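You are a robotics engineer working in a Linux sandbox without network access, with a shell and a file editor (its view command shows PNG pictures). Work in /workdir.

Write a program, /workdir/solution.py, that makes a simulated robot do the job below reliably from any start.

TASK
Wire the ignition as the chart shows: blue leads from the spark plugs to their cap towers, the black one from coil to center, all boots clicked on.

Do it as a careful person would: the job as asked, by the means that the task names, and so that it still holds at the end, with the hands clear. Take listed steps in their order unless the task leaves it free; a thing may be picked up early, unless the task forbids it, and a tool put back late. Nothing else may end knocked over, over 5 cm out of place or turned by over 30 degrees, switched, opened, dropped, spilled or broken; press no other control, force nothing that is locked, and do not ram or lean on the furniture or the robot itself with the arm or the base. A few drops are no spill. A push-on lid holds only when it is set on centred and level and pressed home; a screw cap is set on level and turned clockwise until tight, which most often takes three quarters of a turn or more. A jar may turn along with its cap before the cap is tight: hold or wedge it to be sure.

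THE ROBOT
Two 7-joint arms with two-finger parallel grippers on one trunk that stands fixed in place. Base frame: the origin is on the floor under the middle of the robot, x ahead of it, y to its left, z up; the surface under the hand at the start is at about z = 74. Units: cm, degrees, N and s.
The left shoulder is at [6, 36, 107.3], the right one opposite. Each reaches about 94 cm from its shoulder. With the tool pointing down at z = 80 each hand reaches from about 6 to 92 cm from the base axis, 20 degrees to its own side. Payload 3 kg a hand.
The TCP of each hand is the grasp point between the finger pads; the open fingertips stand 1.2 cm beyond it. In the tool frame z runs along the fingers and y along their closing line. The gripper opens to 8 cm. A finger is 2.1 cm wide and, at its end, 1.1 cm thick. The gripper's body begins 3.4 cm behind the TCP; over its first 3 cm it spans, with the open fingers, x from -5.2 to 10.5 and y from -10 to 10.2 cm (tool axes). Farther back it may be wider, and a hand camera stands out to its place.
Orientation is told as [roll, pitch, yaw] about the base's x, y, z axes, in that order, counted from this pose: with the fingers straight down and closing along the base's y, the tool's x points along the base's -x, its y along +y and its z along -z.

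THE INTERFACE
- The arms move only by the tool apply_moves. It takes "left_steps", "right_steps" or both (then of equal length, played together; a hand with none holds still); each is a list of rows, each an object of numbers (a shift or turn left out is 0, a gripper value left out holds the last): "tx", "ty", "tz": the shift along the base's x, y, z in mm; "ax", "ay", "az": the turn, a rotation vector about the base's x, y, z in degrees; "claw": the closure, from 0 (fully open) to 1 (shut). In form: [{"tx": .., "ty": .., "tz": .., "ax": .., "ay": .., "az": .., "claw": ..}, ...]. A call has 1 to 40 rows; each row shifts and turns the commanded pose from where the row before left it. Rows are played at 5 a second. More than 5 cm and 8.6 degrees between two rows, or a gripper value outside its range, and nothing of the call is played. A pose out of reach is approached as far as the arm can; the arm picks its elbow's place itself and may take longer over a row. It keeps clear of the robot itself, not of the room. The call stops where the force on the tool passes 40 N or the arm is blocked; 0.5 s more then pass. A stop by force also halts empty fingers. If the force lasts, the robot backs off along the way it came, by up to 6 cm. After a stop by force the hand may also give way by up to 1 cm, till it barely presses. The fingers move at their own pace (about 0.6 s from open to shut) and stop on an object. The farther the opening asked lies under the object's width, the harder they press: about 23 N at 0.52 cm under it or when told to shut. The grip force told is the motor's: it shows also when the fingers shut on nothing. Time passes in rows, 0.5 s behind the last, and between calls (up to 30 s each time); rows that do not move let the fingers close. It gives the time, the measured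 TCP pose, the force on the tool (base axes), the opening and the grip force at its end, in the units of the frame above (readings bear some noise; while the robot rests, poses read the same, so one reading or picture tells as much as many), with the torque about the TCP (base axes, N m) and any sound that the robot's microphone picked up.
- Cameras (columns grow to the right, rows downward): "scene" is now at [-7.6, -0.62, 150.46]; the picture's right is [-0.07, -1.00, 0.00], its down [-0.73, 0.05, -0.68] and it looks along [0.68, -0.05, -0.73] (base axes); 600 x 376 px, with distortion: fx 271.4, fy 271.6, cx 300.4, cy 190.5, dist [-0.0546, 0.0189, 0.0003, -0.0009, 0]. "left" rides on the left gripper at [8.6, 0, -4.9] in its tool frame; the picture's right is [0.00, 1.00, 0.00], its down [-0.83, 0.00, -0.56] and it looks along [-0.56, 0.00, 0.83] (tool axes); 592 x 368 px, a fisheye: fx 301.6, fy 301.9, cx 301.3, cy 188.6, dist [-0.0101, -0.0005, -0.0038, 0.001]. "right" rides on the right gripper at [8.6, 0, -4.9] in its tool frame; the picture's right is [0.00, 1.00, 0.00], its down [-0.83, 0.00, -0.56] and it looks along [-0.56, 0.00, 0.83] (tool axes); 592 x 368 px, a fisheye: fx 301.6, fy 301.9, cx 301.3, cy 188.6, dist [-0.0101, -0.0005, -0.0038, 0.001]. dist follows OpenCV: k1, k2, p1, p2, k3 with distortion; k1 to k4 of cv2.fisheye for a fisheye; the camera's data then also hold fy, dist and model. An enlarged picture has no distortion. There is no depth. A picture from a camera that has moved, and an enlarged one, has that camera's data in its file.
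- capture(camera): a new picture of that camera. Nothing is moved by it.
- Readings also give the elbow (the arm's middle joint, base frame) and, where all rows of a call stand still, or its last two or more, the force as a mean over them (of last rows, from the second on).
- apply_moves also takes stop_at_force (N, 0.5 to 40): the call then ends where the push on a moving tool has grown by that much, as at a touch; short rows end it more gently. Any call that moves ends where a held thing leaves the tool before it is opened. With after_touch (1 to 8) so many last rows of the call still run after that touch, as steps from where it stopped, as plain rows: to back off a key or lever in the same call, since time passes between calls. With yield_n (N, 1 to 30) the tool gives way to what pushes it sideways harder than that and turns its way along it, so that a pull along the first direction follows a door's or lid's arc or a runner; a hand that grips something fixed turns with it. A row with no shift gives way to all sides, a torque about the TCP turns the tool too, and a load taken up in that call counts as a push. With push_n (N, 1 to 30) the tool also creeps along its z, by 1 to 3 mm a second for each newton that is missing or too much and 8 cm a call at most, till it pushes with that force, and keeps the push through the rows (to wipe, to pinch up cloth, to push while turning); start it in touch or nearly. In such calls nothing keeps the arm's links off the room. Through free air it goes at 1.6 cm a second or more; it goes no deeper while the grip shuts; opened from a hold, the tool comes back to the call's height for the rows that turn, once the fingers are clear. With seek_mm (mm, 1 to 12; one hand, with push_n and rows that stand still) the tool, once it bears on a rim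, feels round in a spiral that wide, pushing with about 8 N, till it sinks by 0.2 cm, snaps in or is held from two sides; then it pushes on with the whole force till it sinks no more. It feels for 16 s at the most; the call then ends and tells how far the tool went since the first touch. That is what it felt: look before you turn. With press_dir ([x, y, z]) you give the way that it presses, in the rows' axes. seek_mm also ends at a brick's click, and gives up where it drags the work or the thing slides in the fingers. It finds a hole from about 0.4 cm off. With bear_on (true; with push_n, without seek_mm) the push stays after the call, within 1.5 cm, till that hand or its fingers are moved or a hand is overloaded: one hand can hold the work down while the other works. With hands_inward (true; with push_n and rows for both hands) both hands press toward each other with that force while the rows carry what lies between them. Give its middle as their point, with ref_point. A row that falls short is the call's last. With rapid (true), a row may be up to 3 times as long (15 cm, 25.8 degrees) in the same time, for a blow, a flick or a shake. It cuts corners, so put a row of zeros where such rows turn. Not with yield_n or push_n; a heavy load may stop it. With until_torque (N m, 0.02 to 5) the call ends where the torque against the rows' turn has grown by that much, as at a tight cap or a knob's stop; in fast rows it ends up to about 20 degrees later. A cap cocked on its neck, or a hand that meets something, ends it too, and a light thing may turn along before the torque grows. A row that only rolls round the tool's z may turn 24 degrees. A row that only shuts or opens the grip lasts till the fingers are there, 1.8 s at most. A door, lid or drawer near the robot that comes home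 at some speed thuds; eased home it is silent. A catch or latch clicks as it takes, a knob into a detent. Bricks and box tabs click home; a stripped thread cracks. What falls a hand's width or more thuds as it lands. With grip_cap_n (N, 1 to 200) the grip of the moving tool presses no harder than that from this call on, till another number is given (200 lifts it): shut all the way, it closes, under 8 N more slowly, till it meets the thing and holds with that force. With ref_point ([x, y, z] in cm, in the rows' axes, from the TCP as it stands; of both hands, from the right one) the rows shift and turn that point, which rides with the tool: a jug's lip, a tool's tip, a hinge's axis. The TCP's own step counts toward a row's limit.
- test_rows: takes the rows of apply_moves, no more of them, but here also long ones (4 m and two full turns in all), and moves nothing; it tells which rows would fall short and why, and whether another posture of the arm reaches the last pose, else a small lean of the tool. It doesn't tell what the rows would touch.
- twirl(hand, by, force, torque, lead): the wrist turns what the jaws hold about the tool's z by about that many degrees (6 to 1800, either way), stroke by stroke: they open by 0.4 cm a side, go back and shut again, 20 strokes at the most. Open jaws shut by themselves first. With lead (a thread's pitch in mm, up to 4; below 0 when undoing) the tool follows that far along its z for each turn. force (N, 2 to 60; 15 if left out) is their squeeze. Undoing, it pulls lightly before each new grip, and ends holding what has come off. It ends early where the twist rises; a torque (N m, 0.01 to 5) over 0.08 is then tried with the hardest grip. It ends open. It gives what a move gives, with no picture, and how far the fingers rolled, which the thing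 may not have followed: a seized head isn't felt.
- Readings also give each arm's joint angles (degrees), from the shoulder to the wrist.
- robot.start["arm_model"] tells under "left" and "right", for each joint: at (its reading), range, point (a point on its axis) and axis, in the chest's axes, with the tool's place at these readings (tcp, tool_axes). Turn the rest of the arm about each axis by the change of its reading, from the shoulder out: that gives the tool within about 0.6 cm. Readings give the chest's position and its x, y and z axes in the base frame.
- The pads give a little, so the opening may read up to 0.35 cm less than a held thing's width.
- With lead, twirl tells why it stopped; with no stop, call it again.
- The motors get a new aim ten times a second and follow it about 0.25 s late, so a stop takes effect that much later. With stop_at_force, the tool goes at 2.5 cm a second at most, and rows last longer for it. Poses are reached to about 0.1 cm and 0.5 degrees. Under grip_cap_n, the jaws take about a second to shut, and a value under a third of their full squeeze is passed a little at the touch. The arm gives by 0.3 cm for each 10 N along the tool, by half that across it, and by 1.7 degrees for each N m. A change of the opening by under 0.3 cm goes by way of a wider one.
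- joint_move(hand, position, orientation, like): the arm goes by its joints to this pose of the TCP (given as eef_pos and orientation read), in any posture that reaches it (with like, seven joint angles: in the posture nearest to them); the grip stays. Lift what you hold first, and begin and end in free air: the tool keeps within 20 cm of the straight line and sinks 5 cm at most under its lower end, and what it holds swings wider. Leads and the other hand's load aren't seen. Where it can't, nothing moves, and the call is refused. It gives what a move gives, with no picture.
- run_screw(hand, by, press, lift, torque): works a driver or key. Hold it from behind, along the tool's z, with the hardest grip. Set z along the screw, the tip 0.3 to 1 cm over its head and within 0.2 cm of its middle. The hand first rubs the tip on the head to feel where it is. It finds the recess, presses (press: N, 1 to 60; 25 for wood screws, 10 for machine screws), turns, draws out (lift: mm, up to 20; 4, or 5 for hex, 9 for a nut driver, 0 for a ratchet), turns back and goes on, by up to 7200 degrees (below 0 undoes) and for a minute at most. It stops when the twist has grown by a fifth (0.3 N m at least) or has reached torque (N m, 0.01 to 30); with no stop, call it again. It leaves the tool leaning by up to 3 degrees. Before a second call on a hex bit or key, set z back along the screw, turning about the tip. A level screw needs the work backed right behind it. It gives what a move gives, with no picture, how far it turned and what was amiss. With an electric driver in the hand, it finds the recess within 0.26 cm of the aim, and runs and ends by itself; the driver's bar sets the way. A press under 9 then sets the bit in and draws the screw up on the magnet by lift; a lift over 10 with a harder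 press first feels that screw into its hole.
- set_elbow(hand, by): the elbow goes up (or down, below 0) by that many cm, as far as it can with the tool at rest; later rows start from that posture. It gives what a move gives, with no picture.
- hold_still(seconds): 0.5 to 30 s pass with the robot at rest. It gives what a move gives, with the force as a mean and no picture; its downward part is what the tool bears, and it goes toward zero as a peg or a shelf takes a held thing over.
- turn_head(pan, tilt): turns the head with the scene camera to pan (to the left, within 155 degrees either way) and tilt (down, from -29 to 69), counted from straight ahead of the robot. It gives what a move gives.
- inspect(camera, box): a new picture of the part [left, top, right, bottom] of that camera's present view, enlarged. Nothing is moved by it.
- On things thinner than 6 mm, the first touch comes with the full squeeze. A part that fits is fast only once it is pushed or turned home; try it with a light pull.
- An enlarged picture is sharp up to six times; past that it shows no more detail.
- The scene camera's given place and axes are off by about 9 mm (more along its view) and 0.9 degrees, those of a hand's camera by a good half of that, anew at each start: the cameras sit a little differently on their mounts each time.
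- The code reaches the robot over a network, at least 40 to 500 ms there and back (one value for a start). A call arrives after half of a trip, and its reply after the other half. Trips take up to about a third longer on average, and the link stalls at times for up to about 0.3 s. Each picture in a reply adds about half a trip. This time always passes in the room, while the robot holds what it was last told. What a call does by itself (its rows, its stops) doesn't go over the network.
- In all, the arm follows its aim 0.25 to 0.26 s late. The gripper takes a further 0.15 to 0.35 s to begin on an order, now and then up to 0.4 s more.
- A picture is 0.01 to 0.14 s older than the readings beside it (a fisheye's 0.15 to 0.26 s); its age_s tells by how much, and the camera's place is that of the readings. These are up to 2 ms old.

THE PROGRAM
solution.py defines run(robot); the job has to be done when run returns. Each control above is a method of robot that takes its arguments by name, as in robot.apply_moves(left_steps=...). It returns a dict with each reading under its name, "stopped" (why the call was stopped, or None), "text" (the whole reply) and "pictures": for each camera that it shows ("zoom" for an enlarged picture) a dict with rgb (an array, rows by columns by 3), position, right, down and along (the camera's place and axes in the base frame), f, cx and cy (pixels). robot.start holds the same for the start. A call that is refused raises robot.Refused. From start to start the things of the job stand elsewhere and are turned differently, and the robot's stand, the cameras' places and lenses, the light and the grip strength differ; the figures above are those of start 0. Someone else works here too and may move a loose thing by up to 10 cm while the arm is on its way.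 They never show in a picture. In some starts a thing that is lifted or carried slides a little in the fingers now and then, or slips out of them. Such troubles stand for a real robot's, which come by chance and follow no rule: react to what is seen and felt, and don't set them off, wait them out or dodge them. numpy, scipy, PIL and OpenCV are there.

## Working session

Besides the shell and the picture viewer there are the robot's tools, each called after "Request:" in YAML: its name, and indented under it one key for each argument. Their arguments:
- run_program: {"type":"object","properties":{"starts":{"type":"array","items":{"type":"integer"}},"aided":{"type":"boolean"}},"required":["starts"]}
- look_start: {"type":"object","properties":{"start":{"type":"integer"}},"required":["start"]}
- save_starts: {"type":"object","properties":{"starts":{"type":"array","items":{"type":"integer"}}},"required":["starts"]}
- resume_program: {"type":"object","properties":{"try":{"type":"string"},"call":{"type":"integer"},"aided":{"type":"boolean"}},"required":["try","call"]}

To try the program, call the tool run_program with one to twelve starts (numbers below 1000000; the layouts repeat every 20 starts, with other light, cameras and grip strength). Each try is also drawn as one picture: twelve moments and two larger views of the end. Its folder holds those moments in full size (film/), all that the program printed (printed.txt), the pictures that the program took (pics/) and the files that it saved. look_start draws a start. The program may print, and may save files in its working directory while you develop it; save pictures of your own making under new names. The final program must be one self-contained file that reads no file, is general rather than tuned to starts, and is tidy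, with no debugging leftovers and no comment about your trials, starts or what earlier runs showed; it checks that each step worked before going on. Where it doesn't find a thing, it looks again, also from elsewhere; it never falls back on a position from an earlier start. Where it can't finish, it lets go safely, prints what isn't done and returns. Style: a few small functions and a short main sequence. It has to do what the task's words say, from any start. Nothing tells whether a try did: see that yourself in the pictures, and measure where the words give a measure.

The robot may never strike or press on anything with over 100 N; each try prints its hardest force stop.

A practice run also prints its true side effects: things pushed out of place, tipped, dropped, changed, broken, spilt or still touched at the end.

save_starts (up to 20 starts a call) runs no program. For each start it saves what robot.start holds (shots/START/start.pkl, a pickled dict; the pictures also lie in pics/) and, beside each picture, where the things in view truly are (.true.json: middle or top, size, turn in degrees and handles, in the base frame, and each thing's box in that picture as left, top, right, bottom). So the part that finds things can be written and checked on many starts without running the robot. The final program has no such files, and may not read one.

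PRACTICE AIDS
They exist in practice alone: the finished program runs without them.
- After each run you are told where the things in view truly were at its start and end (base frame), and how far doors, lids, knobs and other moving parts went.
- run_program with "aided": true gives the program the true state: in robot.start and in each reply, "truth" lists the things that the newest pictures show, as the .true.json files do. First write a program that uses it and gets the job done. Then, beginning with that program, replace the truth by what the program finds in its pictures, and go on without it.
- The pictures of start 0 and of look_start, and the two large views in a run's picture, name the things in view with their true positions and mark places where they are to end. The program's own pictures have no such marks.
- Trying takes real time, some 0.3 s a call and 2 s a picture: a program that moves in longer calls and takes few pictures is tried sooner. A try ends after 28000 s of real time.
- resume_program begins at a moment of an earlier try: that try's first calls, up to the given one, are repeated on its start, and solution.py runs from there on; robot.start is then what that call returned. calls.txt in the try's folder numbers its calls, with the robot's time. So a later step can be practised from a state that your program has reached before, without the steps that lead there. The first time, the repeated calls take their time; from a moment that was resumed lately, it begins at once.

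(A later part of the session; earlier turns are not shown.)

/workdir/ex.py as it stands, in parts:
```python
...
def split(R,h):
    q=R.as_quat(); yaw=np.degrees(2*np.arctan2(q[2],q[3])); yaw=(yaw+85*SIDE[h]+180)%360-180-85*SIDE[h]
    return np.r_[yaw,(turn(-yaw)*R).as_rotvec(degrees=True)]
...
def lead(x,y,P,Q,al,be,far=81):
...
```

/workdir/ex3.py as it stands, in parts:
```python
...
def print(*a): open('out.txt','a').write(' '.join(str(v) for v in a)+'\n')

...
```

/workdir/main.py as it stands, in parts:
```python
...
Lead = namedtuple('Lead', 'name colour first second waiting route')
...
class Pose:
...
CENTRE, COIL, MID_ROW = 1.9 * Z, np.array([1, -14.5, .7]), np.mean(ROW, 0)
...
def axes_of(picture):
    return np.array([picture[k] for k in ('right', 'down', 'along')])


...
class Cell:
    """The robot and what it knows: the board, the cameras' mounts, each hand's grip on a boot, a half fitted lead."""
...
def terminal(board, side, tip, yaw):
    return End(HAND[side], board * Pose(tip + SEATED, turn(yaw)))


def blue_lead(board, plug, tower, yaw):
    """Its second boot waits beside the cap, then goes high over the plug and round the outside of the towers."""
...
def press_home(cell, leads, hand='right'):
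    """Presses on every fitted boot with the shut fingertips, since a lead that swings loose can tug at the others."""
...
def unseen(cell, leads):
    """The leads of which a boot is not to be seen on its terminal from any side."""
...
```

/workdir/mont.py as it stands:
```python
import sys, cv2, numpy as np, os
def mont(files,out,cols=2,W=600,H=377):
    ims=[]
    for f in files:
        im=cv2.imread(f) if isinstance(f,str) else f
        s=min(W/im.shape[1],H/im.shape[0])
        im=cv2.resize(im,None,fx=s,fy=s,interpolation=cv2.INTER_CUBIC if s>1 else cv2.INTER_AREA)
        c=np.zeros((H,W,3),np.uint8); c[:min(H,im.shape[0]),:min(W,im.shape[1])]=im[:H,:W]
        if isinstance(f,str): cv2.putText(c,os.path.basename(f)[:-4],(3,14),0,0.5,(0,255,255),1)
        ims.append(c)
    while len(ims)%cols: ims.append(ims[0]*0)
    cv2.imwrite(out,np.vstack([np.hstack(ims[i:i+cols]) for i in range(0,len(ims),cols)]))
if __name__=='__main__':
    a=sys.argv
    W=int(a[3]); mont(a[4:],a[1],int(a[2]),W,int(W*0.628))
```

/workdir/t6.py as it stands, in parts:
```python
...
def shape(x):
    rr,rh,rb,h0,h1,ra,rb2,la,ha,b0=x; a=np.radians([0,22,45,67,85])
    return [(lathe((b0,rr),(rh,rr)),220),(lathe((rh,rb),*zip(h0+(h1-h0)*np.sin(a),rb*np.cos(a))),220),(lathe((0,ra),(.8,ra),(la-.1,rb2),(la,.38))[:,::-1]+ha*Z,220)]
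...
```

View /workdir/end_0.jpg

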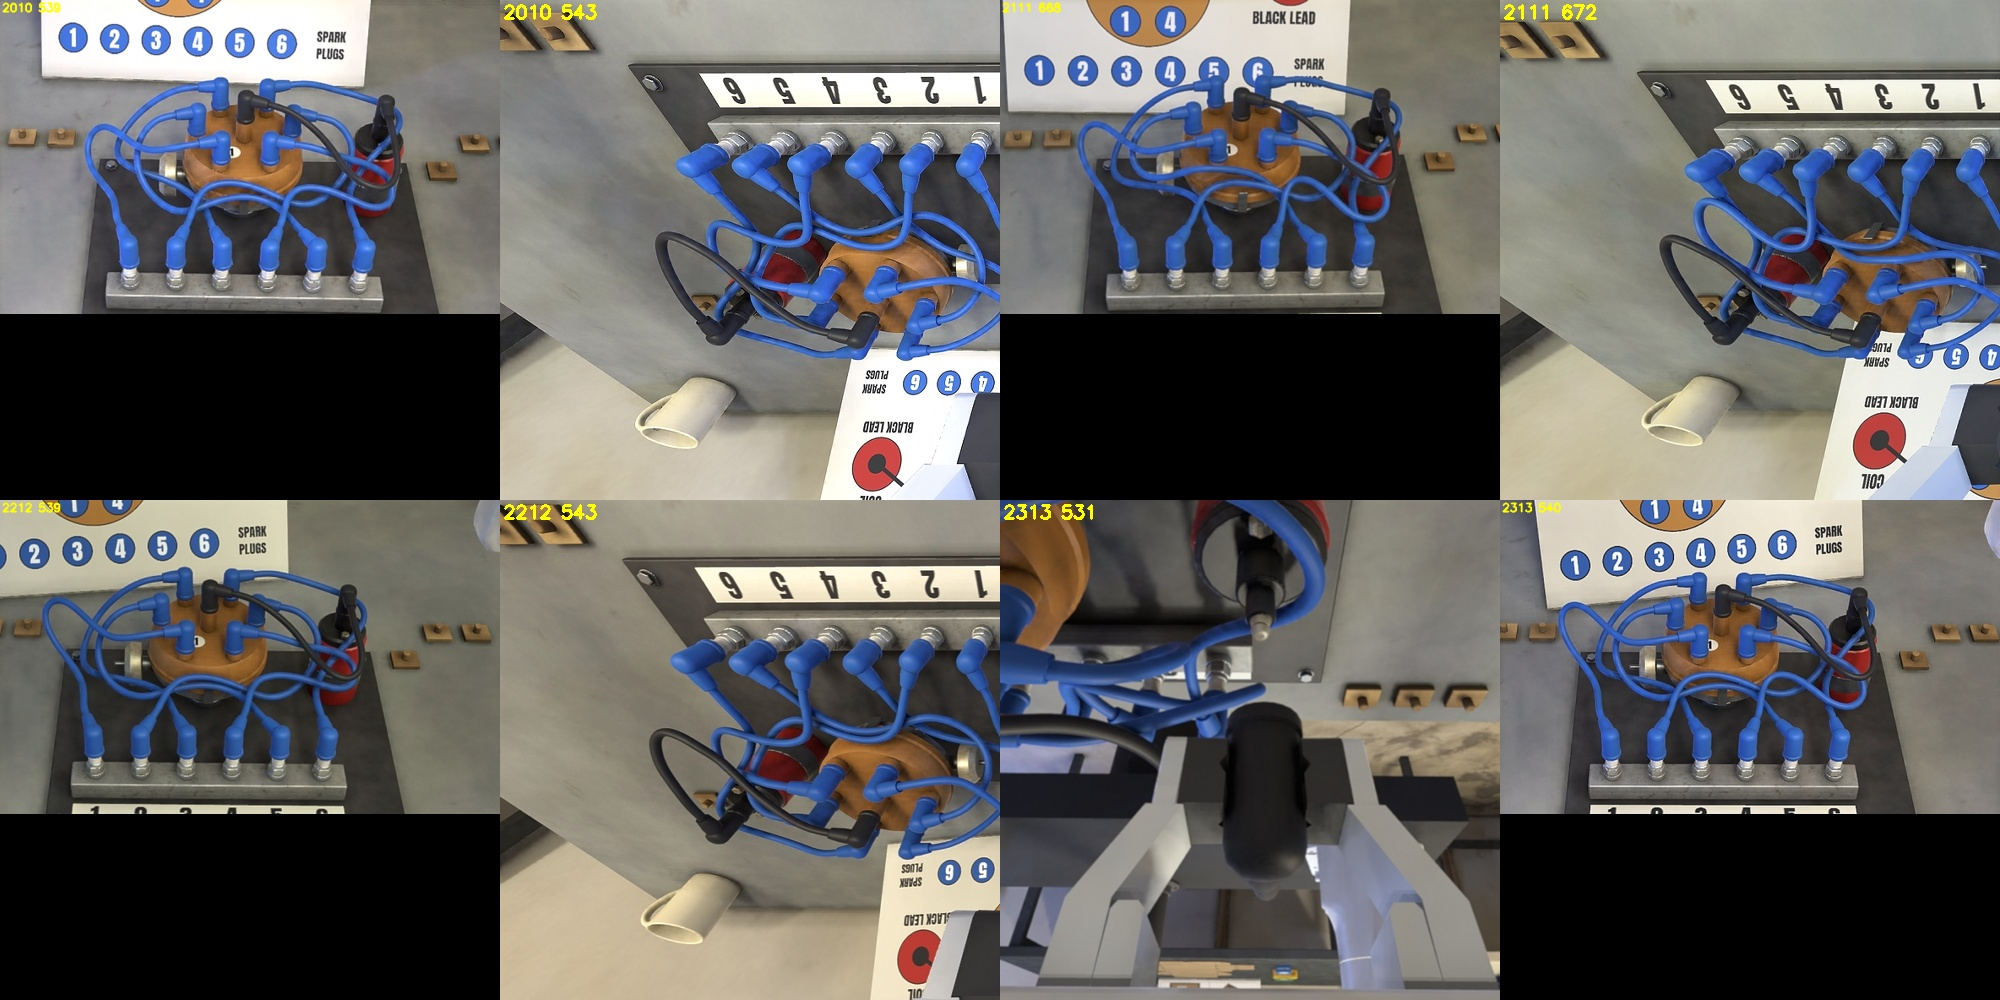

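View /workdir/end_1.jpg

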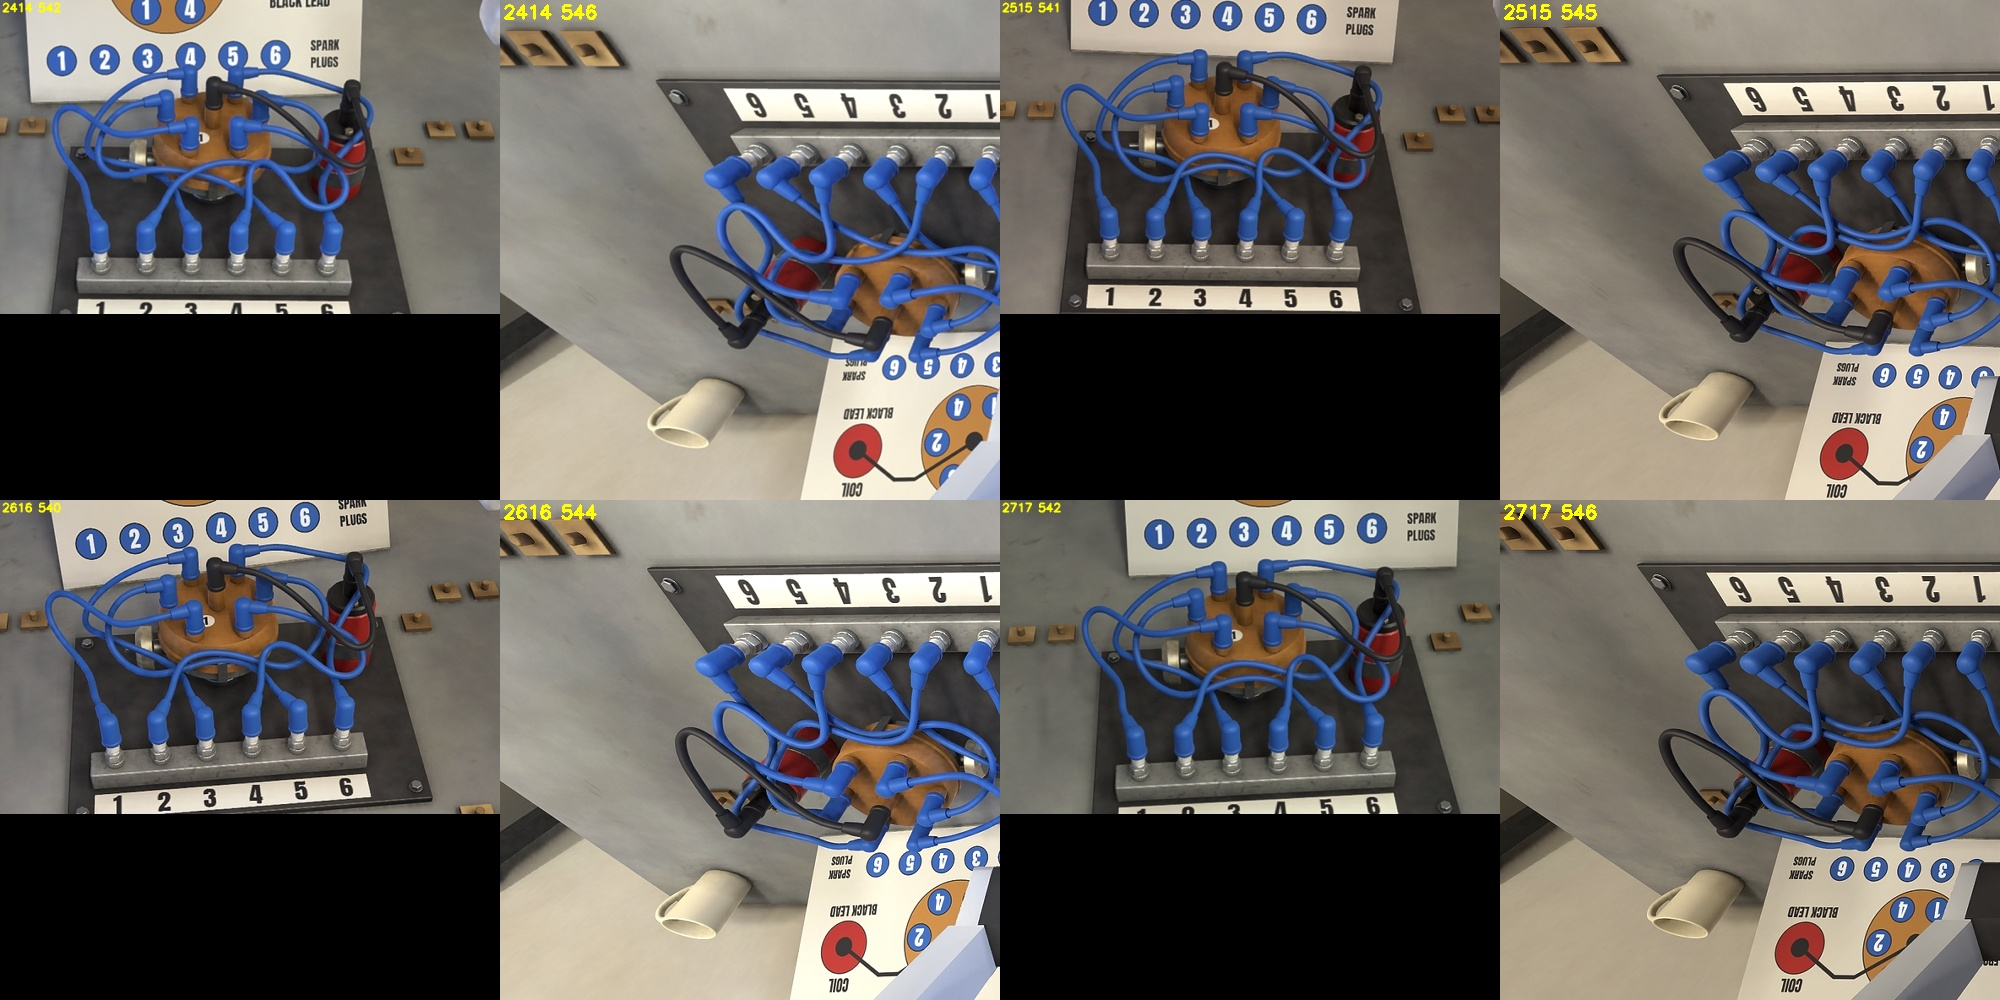

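View /workdir/end_2.jpg

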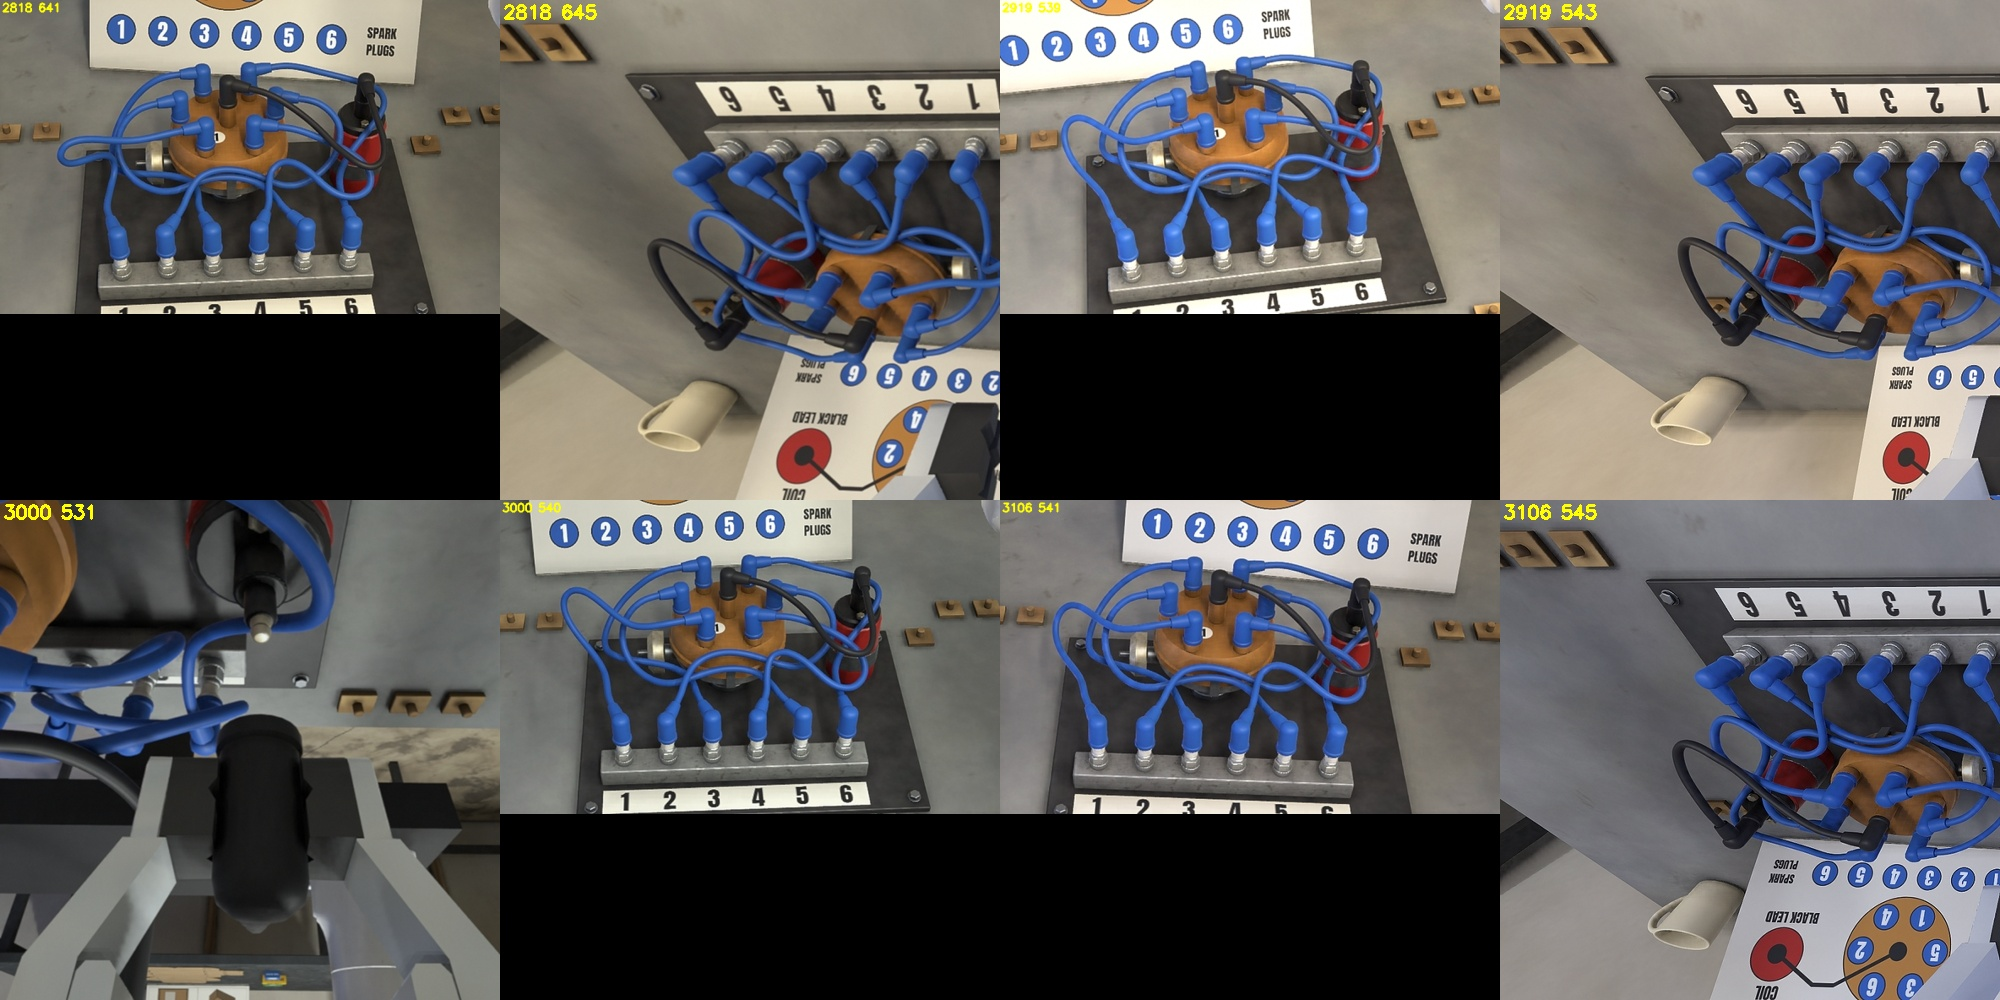

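```bash
cd /workdir && cat > tpress.py <<'E'


def run(robot):
    cell = Cell(robot); cell.board = board = Pose([69.56, -4.93, 87.2])
    plugs = [0, 4, 2, 5, 1, 3]
    leads = [blue_lead(board, plugs[t], t, yaw) for t, yaw in ((2, 105), (3, -80), (1, 105), (4, -105), (0, 105), (5, -105))]
    leads += [Lead('coil lead', 'black', terminal(board, 1, CENTRE, -110), terminal(board, -1, COIL, 180), None, None)]
    seats = [end.seat for lead in leads for end in (lead.first, lead.second)]
    def heights():
        whole = robot.capture(camera='scene'); P = whole['pictures']['scene']
        seen = [t for t in whole['truth'] if 'boot' in t['name']]
        for s in seats[8:10] + seats[12:]:
            c = axes_of(P) @ (s.at - P['position']); px = P['f'] * c[:2] / c[2] + [P['cx'], P['cy']]
            r = robot.inspect(camera='scene', box=[int(px[0] - 12), int(px[1] - 10), int(px[0] + 12), int(px[1] + 10)])
            seen += [t for t in r['truth'] if 'boot' in t['name']]
        out = []
        for s in seats:
            t = min(seen, key=lambda t: np.linalg.norm(np.array(t['centre']) - s.at + Z))
            out.append(round(t['centre'][2], 2) if np.linalg.norm(np.array(t['centre']) - s.at + Z) < 2 else None)
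        print('z', out)
    heights()
    play = cell.play; log = []
    def told(steps, **o):
        play(steps, **o)
        if o.get('stop_at_force') == 20: log.append((round(cell.now['right_eef_pos'][2], 1), (cell.now['stopped'] or '')[:18]))
        log.extend(l[:60] for l in cell.now['text'].split('\n') if l.startswith('heard'))
    cell.play = told
    press_home(cell, leads)
    print(log)
    heights(); print(unseen(cell, leads))
E
cat main.py tpress.py > solution.py && python3 -c "import solution; print('ok')"
```

```text
ok
```

Request:
resume_program:
  try: "031_start2414"
  call: 508
  aided: true

```text
start 2414: the program ran to its end; ended at 890 s after 73 calls; force stops 0; side effects: none; picture: runs/032_start2414/film.png
truly, at the start (base frame, cm): blue spark lead middle [64.0, 16.5, 75.6]; blue lead boot middle [80.4, 16.5, 76.3], turned 180.0 degrees; blue lead boot middle [47.6, 16.5, 76.3], turned 0.0 degrees; blue spark lead middle [64.0, 21.3, 75.6]; blue lead boot middle [80.4, 21.3, 76.3], turned 180.0 degrees; blue lead boot middle [47.6, 21.3, 76.3], turned 0.0 degrees; blue spark lead middle [64.0, 26.1, 75.6]; blue lead boot middle [80.4, 26.1, 76.3], turned 180.0 degrees; blue lead boot middle [47.6, 26.1, 76.3], turned 0.0 degrees; blue spark lead middle [64.0, 30.9, 75.6]; blue lead boot middle [80.4, 30.9, 76.3], turned 180.0 degrees; blue lead boot middle [47.6, 30.9, 76.3], turned 0.0 degrees; blue spark lead middle [64.0, -33.8, 75.6]; blue lead boot middle [80.4, -33.8, 76.3], turned 180.0 degrees; blue lead boot middle [47.6, -33.8, 76.3], turned 0.0 degrees; blue spark lead middle [64.0, -38.6, 75.6]
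truly, at the end (base frame, cm): blue spark lead middle [63.4, -9.3, 83.9]; blue lead boot middle [56.0, 1.6, 81.9], turned -28.0 degrees; blue lead boot middle [69.3, -10.6, 87.1], turned -105.0 degrees; blue spark lead middle [63.1, -0.1, 83.5]; blue lead boot middle [69.3, 0.6, 87.1], turned 104.0 degrees; blue lead boot middle [56.0, -11.5, 81.9], turned 37.0 degrees; blue spark lead middle [69.0, -17.2, 84.9]; blue lead boot middle [56.1, -16.4, 81.9], turned 9.0 degrees; blue lead boot middle [73.9, -8.1, 87.1], turned -80.0 degrees; blue spark lead middle [67.4, 3.7, 83.3]; blue lead boot middle [73.8, -1.9, 87.1], turned 96.0 degrees; blue lead boot middle [56.1, -2.4, 81.9], turned 23.0 degrees; blue spark lead middle [62.0, -12.8, 84.9]; blue lead boot middle [65.0, -8.1, 87.1], turned -102.0 degrees; blue lead boot middle [56.1, -7.5, 81.9], turned -20.0 degrees; blue spark lead middle [65.5, 7.7, 84.1]
z [81.9, 87.2, 81.9, 87.1, 82.0, 87.1, 82.0, 87.1, None, None, 82.1, 87.3, None, None]
[(84.8, 'stopped in row 14 '), (90.0, 'stopped in row 17 '), (84.8, 'stopped in row 13 '), (90.0, 'stopped in row 15 '), (84.8, 'stopped in row 14 '), (90.0, 'stopped in row 14 '), (84.8, 'stopped in row 16 '), (90.0, 'stopped in row 15 '), (84.8, 'stopped in row 15 '), (90.0, 'stopped in row 13 '), (84.8, 'stopped in row 14 '), (90.0, 'stopped in row 15 '), (91.8, 'stopped in row 15 '), (90.7, 'stopped in row 15 ')]
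z [81.9, 87.1, 81.9, 87.1, 81.9, 87.1, 81.9, 87.1, None, None, 81.9, 87.1, None, None]
[]
```

Request:
resume_program:
  try: "031_start3000"
  call: 498
  aided: true

```text
start 3000: the program ran to its end; ended at 958 s after 59 calls; force stops 0; side effects: none; picture: runs/033_start3000/film.png
truly, at the start (base frame, cm): blue spark lead middle [64.0, 16.5, 75.6]; blue lead boot middle [80.4, 16.5, 76.3], turned 180.0 degrees; blue lead boot middle [47.6, 16.5, 76.3], turned 0.0 degrees; blue spark lead middle [64.0, 21.3, 75.6]; blue lead boot middle [80.4, 21.3, 76.3], turned 180.0 degrees; blue lead boot middle [47.6, 21.3, 76.3], turned 0.0 degrees; blue spark lead middle [64.0, 26.1, 75.6]; blue lead boot middle [80.4, 26.1, 76.3], turned 180.0 degrees; blue lead boot middle [47.6, 26.1, 76.3], turned 0.0 degrees; blue spark lead middle [64.0, 30.9, 75.6]; blue lead boot middle [80.4, 30.9, 76.3], turned 180.0 degrees; blue lead boot middle [47.6, 30.9, 76.3], turned 0.0 degrees; blue spark lead middle [64.0, -33.8, 75.6]; blue lead boot middle [80.4, -33.8, 76.3], turned 180.0 degrees; blue lead boot middle [47.6, -33.8, 76.3], turned 0.0 degrees; blue spark lead middle [64.0, -38.6, 75.6]
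truly, at the end (base frame, cm): blue spark lead middle [63.4, -9.0, 84.0]; blue lead boot middle [56.1, 1.6, 81.9], turned -25.0 degrees; blue lead boot middle [69.3, -10.6, 87.1], turned -105.0 degrees; blue spark lead middle [63.4, -0.5, 83.7]; blue lead boot middle [69.3, 0.6, 87.1], turned 105.0 degrees; blue lead boot middle [56.0, -11.6, 81.9], turned 33.0 degrees; blue spark lead middle [69.1, -16.7, 85.2]; blue lead boot middle [56.1, -16.4, 81.9], turned 9.0 degrees; blue lead boot middle [73.9, -8.1, 87.1], turned -80.0 degrees; blue spark lead middle [67.4, 3.5, 83.3]; blue lead boot middle [73.7, -1.9, 87.1], turned 98.0 degrees; blue lead boot middle [56.1, -2.5, 81.9], turned 21.0 degrees; blue spark lead middle [62.5, -13.9, 84.4]; blue lead boot middle [65.1, -8.1, 87.1], turned -101.0 degrees; blue lead boot middle [56.1, -7.5, 81.9], turned -21.0 degrees; blue spark lead middle [65.4, 7.8, 85.4]
z [81.9, 87.1, 81.9, 87.1, 81.9, 87.1, 82.0, 87.1, None, None, 82.0, 87.2, None, None]
[(84.8, 'stopped in row 14 '), (90.0, 'stopped in row 16 '), (84.8, 'stopped in row 14 '), (90.0, 'stopped in row 14 '), (84.8, 'stopped in row 14 '), (90.0, 'stopped in row 15 '), (84.8, 'stopped in row 15 '), (90.0, 'stopped in row 14 '), (84.8, 'stopped in row 15 '), (90.0, 'stopped in row 14 '), (84.8, 'stopped in row 15 '), (90.0, 'stopped in row 14 '), (91.8, 'stopped in row 15 '), (90.6, 'stopped in row 15 ')]
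z [81.9, 87.1, 81.9, 87.1, 81.9, 87.1, 81.9, 87.1, None, None, 81.9, 87.1, None, None]
[]
```

```bash
cd /workdir && for r in 030_start141 032_start2414 033_start3000 028_start141; do echo $r $(ls runs/$r/pics | grep -v json | tail -8); done; tail -14 runs/030_start141/calls.txt
```

```text
030_start141 595_scene.png 644_scene.png 646_scene.png 647_zoom.png 650_left.png 651_zoom.png 657_right.png 658_zoom.png
032_start2414 617_zoom.png 618_zoom.png 620_scene.png 621_zoom.png 624_left.png 625_zoom.png 631_right.png 632_zoom.png
033_start3000 555_zoom.png 605_scene.png 606_zoom.png 607_zoom.png 608_zoom.png 609_zoom.png 611_scene.png 612_zoom.png
028_start141 516_left.png 517_zoom.png 528_right.png 529_zoom.png 537_scene.png 538_zoom.png 541_left.png 542_zoom.png
594 957.9 s apply_moves
595 958.9 s hold_still
596 959.0 s capture
597 959.2 s inspect
598 960.1 s apply_moves
599 963.1 s apply_moves
600 963.9 s joint_move
601 966.9 s apply_moves
602 968.0 s hold_still
603 968.1 s capture
604 968.2 s inspect
605 969.1 s apply_moves
606 972.9 s apply_moves
607 974.5 s joint_move
```

```bash
cd /workdir && python3 - <<'E'
from mont import mont
mont(['runs/028_start141/pics/538_zoom.png','runs/030_start141/pics/647_zoom.png','runs/028_start141/pics/542_zoom.png','runs/030_start141/pics/651_zoom.png','runs/030_start141/pics/658_zoom.png','runs/032_start2414/pics/632_zoom.png'],'m.jpg',2,800,560)
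E
```

```text
(no output)
```

View /workdir/m.jpg

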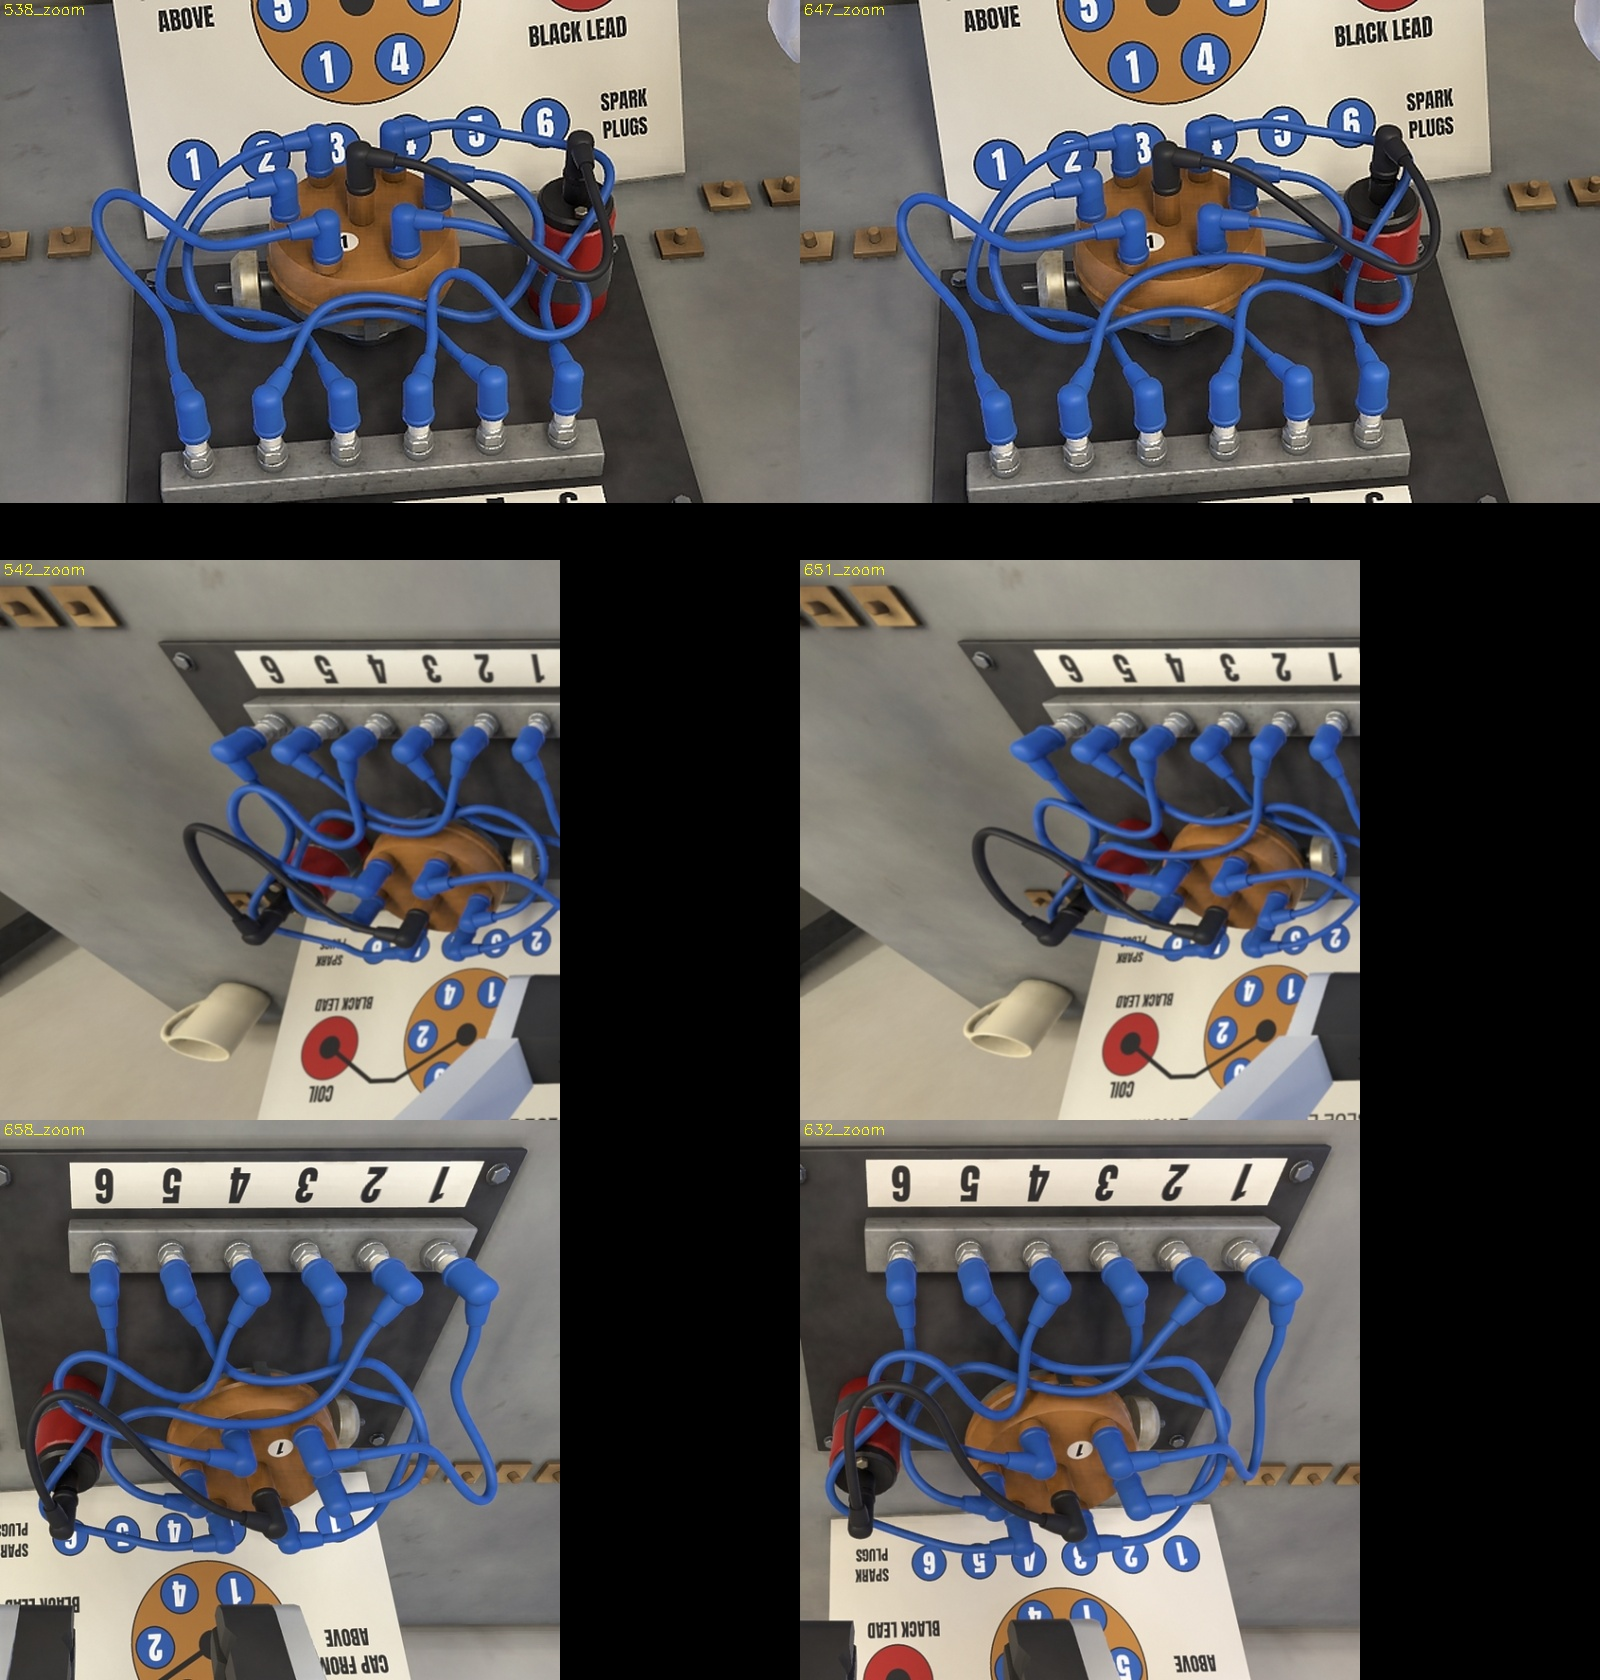

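```bash
cd /workdir && ls runs/030_start141/pics | grep png | tr '\n' ' '; ls runs/030_start141/film; python3 - <<'E'
import cv2
from mont import mont
a=cv2.imread('runs/028_start141/pics/538_zoom.png'); b=cv2.imread('runs/030_start141/pics/647_zoom.png'); print(a.shape)
s=a.shape[1]/800
def c(im,x0,y0,x1,y1,s): return im[int(y0*s):int(y1*s),int(x0*s):int(x1*s)]
d=cv2.imread('runs/028_start141/pics/542_zoom.png'); e=cv2.imread('runs/030_start141/pics/651_zoom.png'); t=d.shape[0]/560
mont([c(a,510,110,660,260,s),c(b,510,110,660,260,s),c(d,190,270,340,420,t),c(e,190,270,340,420,t)],'m.jpg',2,600,600)
E
```

```text
556_scene.png 595_scene.png 644_scene.png 646_scene.png 647_zoom.png 650_left.png 651_zoom.png 657_right.png 658_zoom.png 00_0s.png
01_35s.png
02_69s.png
03_118s.png
04_172s.png
05_243s.png
06_383s.png
07_535s.png
08_699s.png
09_812s.png
10_916s.png
11_975s.png
(377, 600, 3)
```

View /workdir/m.jpg

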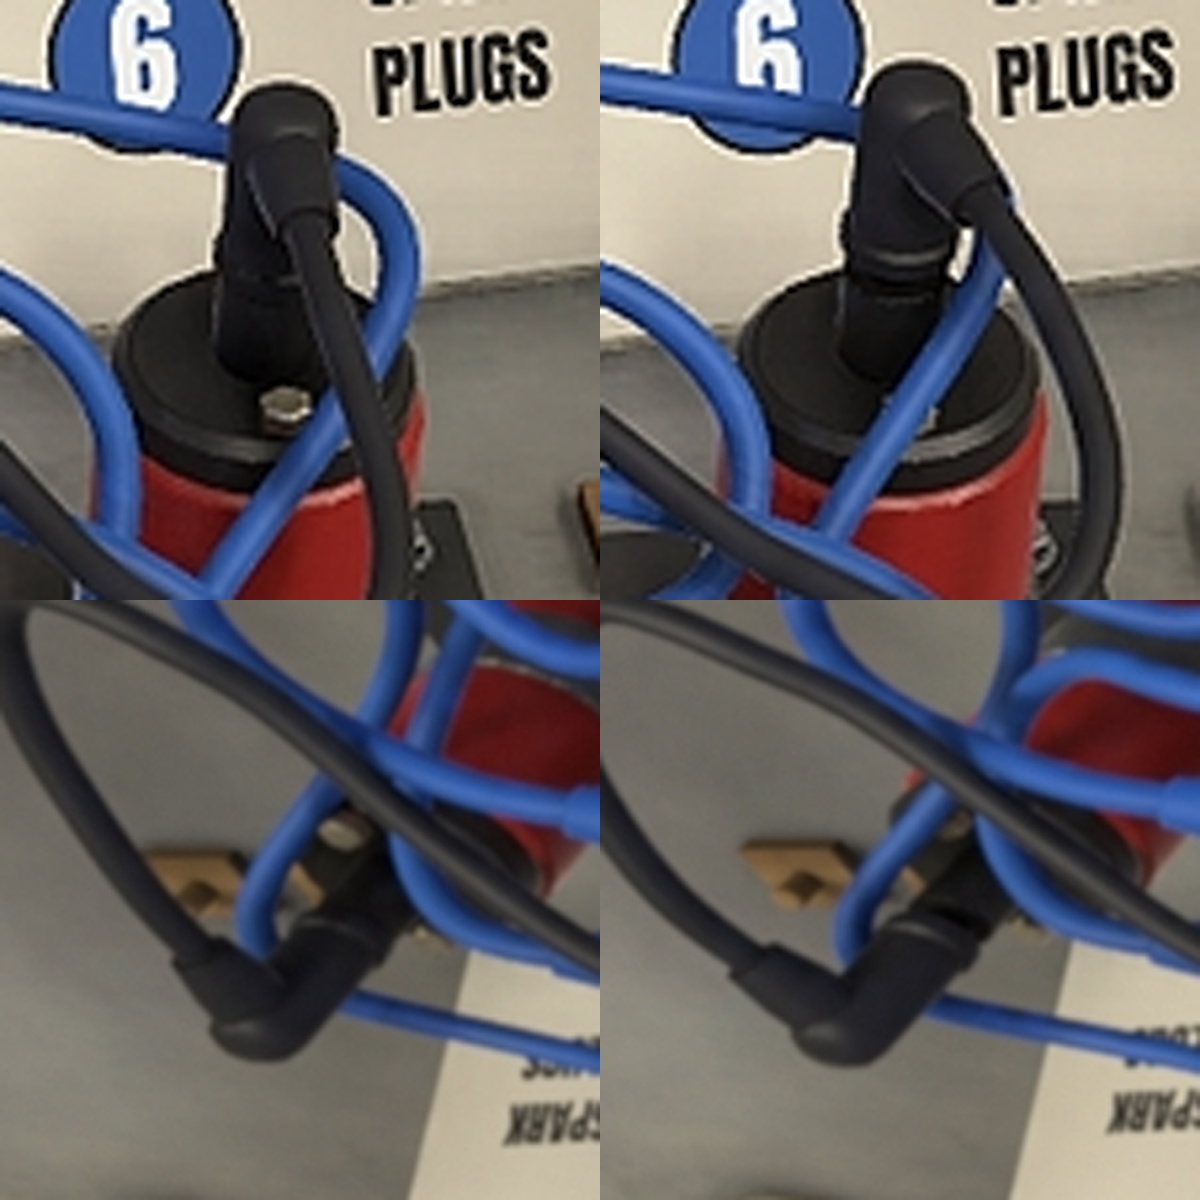

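```bash
cd /workdir && python3 - <<'E'
import cv2, json, numpy as np
from mont import mont
ims=[]
for n in ('556','595','644'):
    im=cv2.imread(f'runs/030_start141/pics/{n}_scene.png')
    ims.append(im[150:225,270:365])
mont(ims,'m.jpg',3,660,520)
E
ls runs/030_start141/pics | head -20; cat runs/030_start141/calls.txt | head -60 | tail -50 | tr '\n' ';'
```

```text
556_scene.json
556_scene.png
595_scene.json
595_scene.png
644_scene.json
644_scene.png
646_scene.json
646_scene.png
647_zoom.json
647_zoom.png
650_left.json
650_left.png
651_zoom.json
651_zoom.png
657_right.json
657_right.png
658_zoom.json
658_zoom.png
11 9.8 s capture;12 10.0 s inspect;13 10.8 s apply_moves;14 14.2 s apply_moves;15 15.3 s hold_still;16 15.4 s capture;17 15.5 s inspect;18 17.4 s apply_moves;19 18.6 s apply_moves;20 19.7 s hold_still;21 19.8 s capture;22 19.9 s inspect;23 20.8 s apply_moves;24 23.8 s apply_moves;25 24.8 s hold_still;26 24.9 s capture;27 25.1 s inspect;28 26.0 s apply_moves;29 29.2 s apply_moves;30 30.2 s hold_still;31 30.3 s capture;32 30.5 s inspect;33 31.3 s apply_moves;34 34.9 s apply_moves;35 35.8 s joint_move;36 36.6 s apply_moves;37 39.2 s apply_moves;38 40.3 s hold_still;39 40.4 s capture;40 40.5 s inspect;41 41.4 s apply_moves;42 42.6 s apply_moves;43 43.7 s hold_still;44 43.8 s capture;45 43.9 s inspect;46 44.8 s apply_moves;47 47.6 s apply_moves;48 48.6 s hold_still;49 48.8 s capture;50 48.9 s inspect;51 49.8 s apply_moves;52 53.0 s apply_moves;53 54.0 s hold_still;54 54.1 s capture;55 54.3 s inspect;56 55.2 s apply_moves;57 58.4 s apply_moves;58 59.2 s joint_move;59 63.6 s hold_still;60 63.7 s capture;
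```

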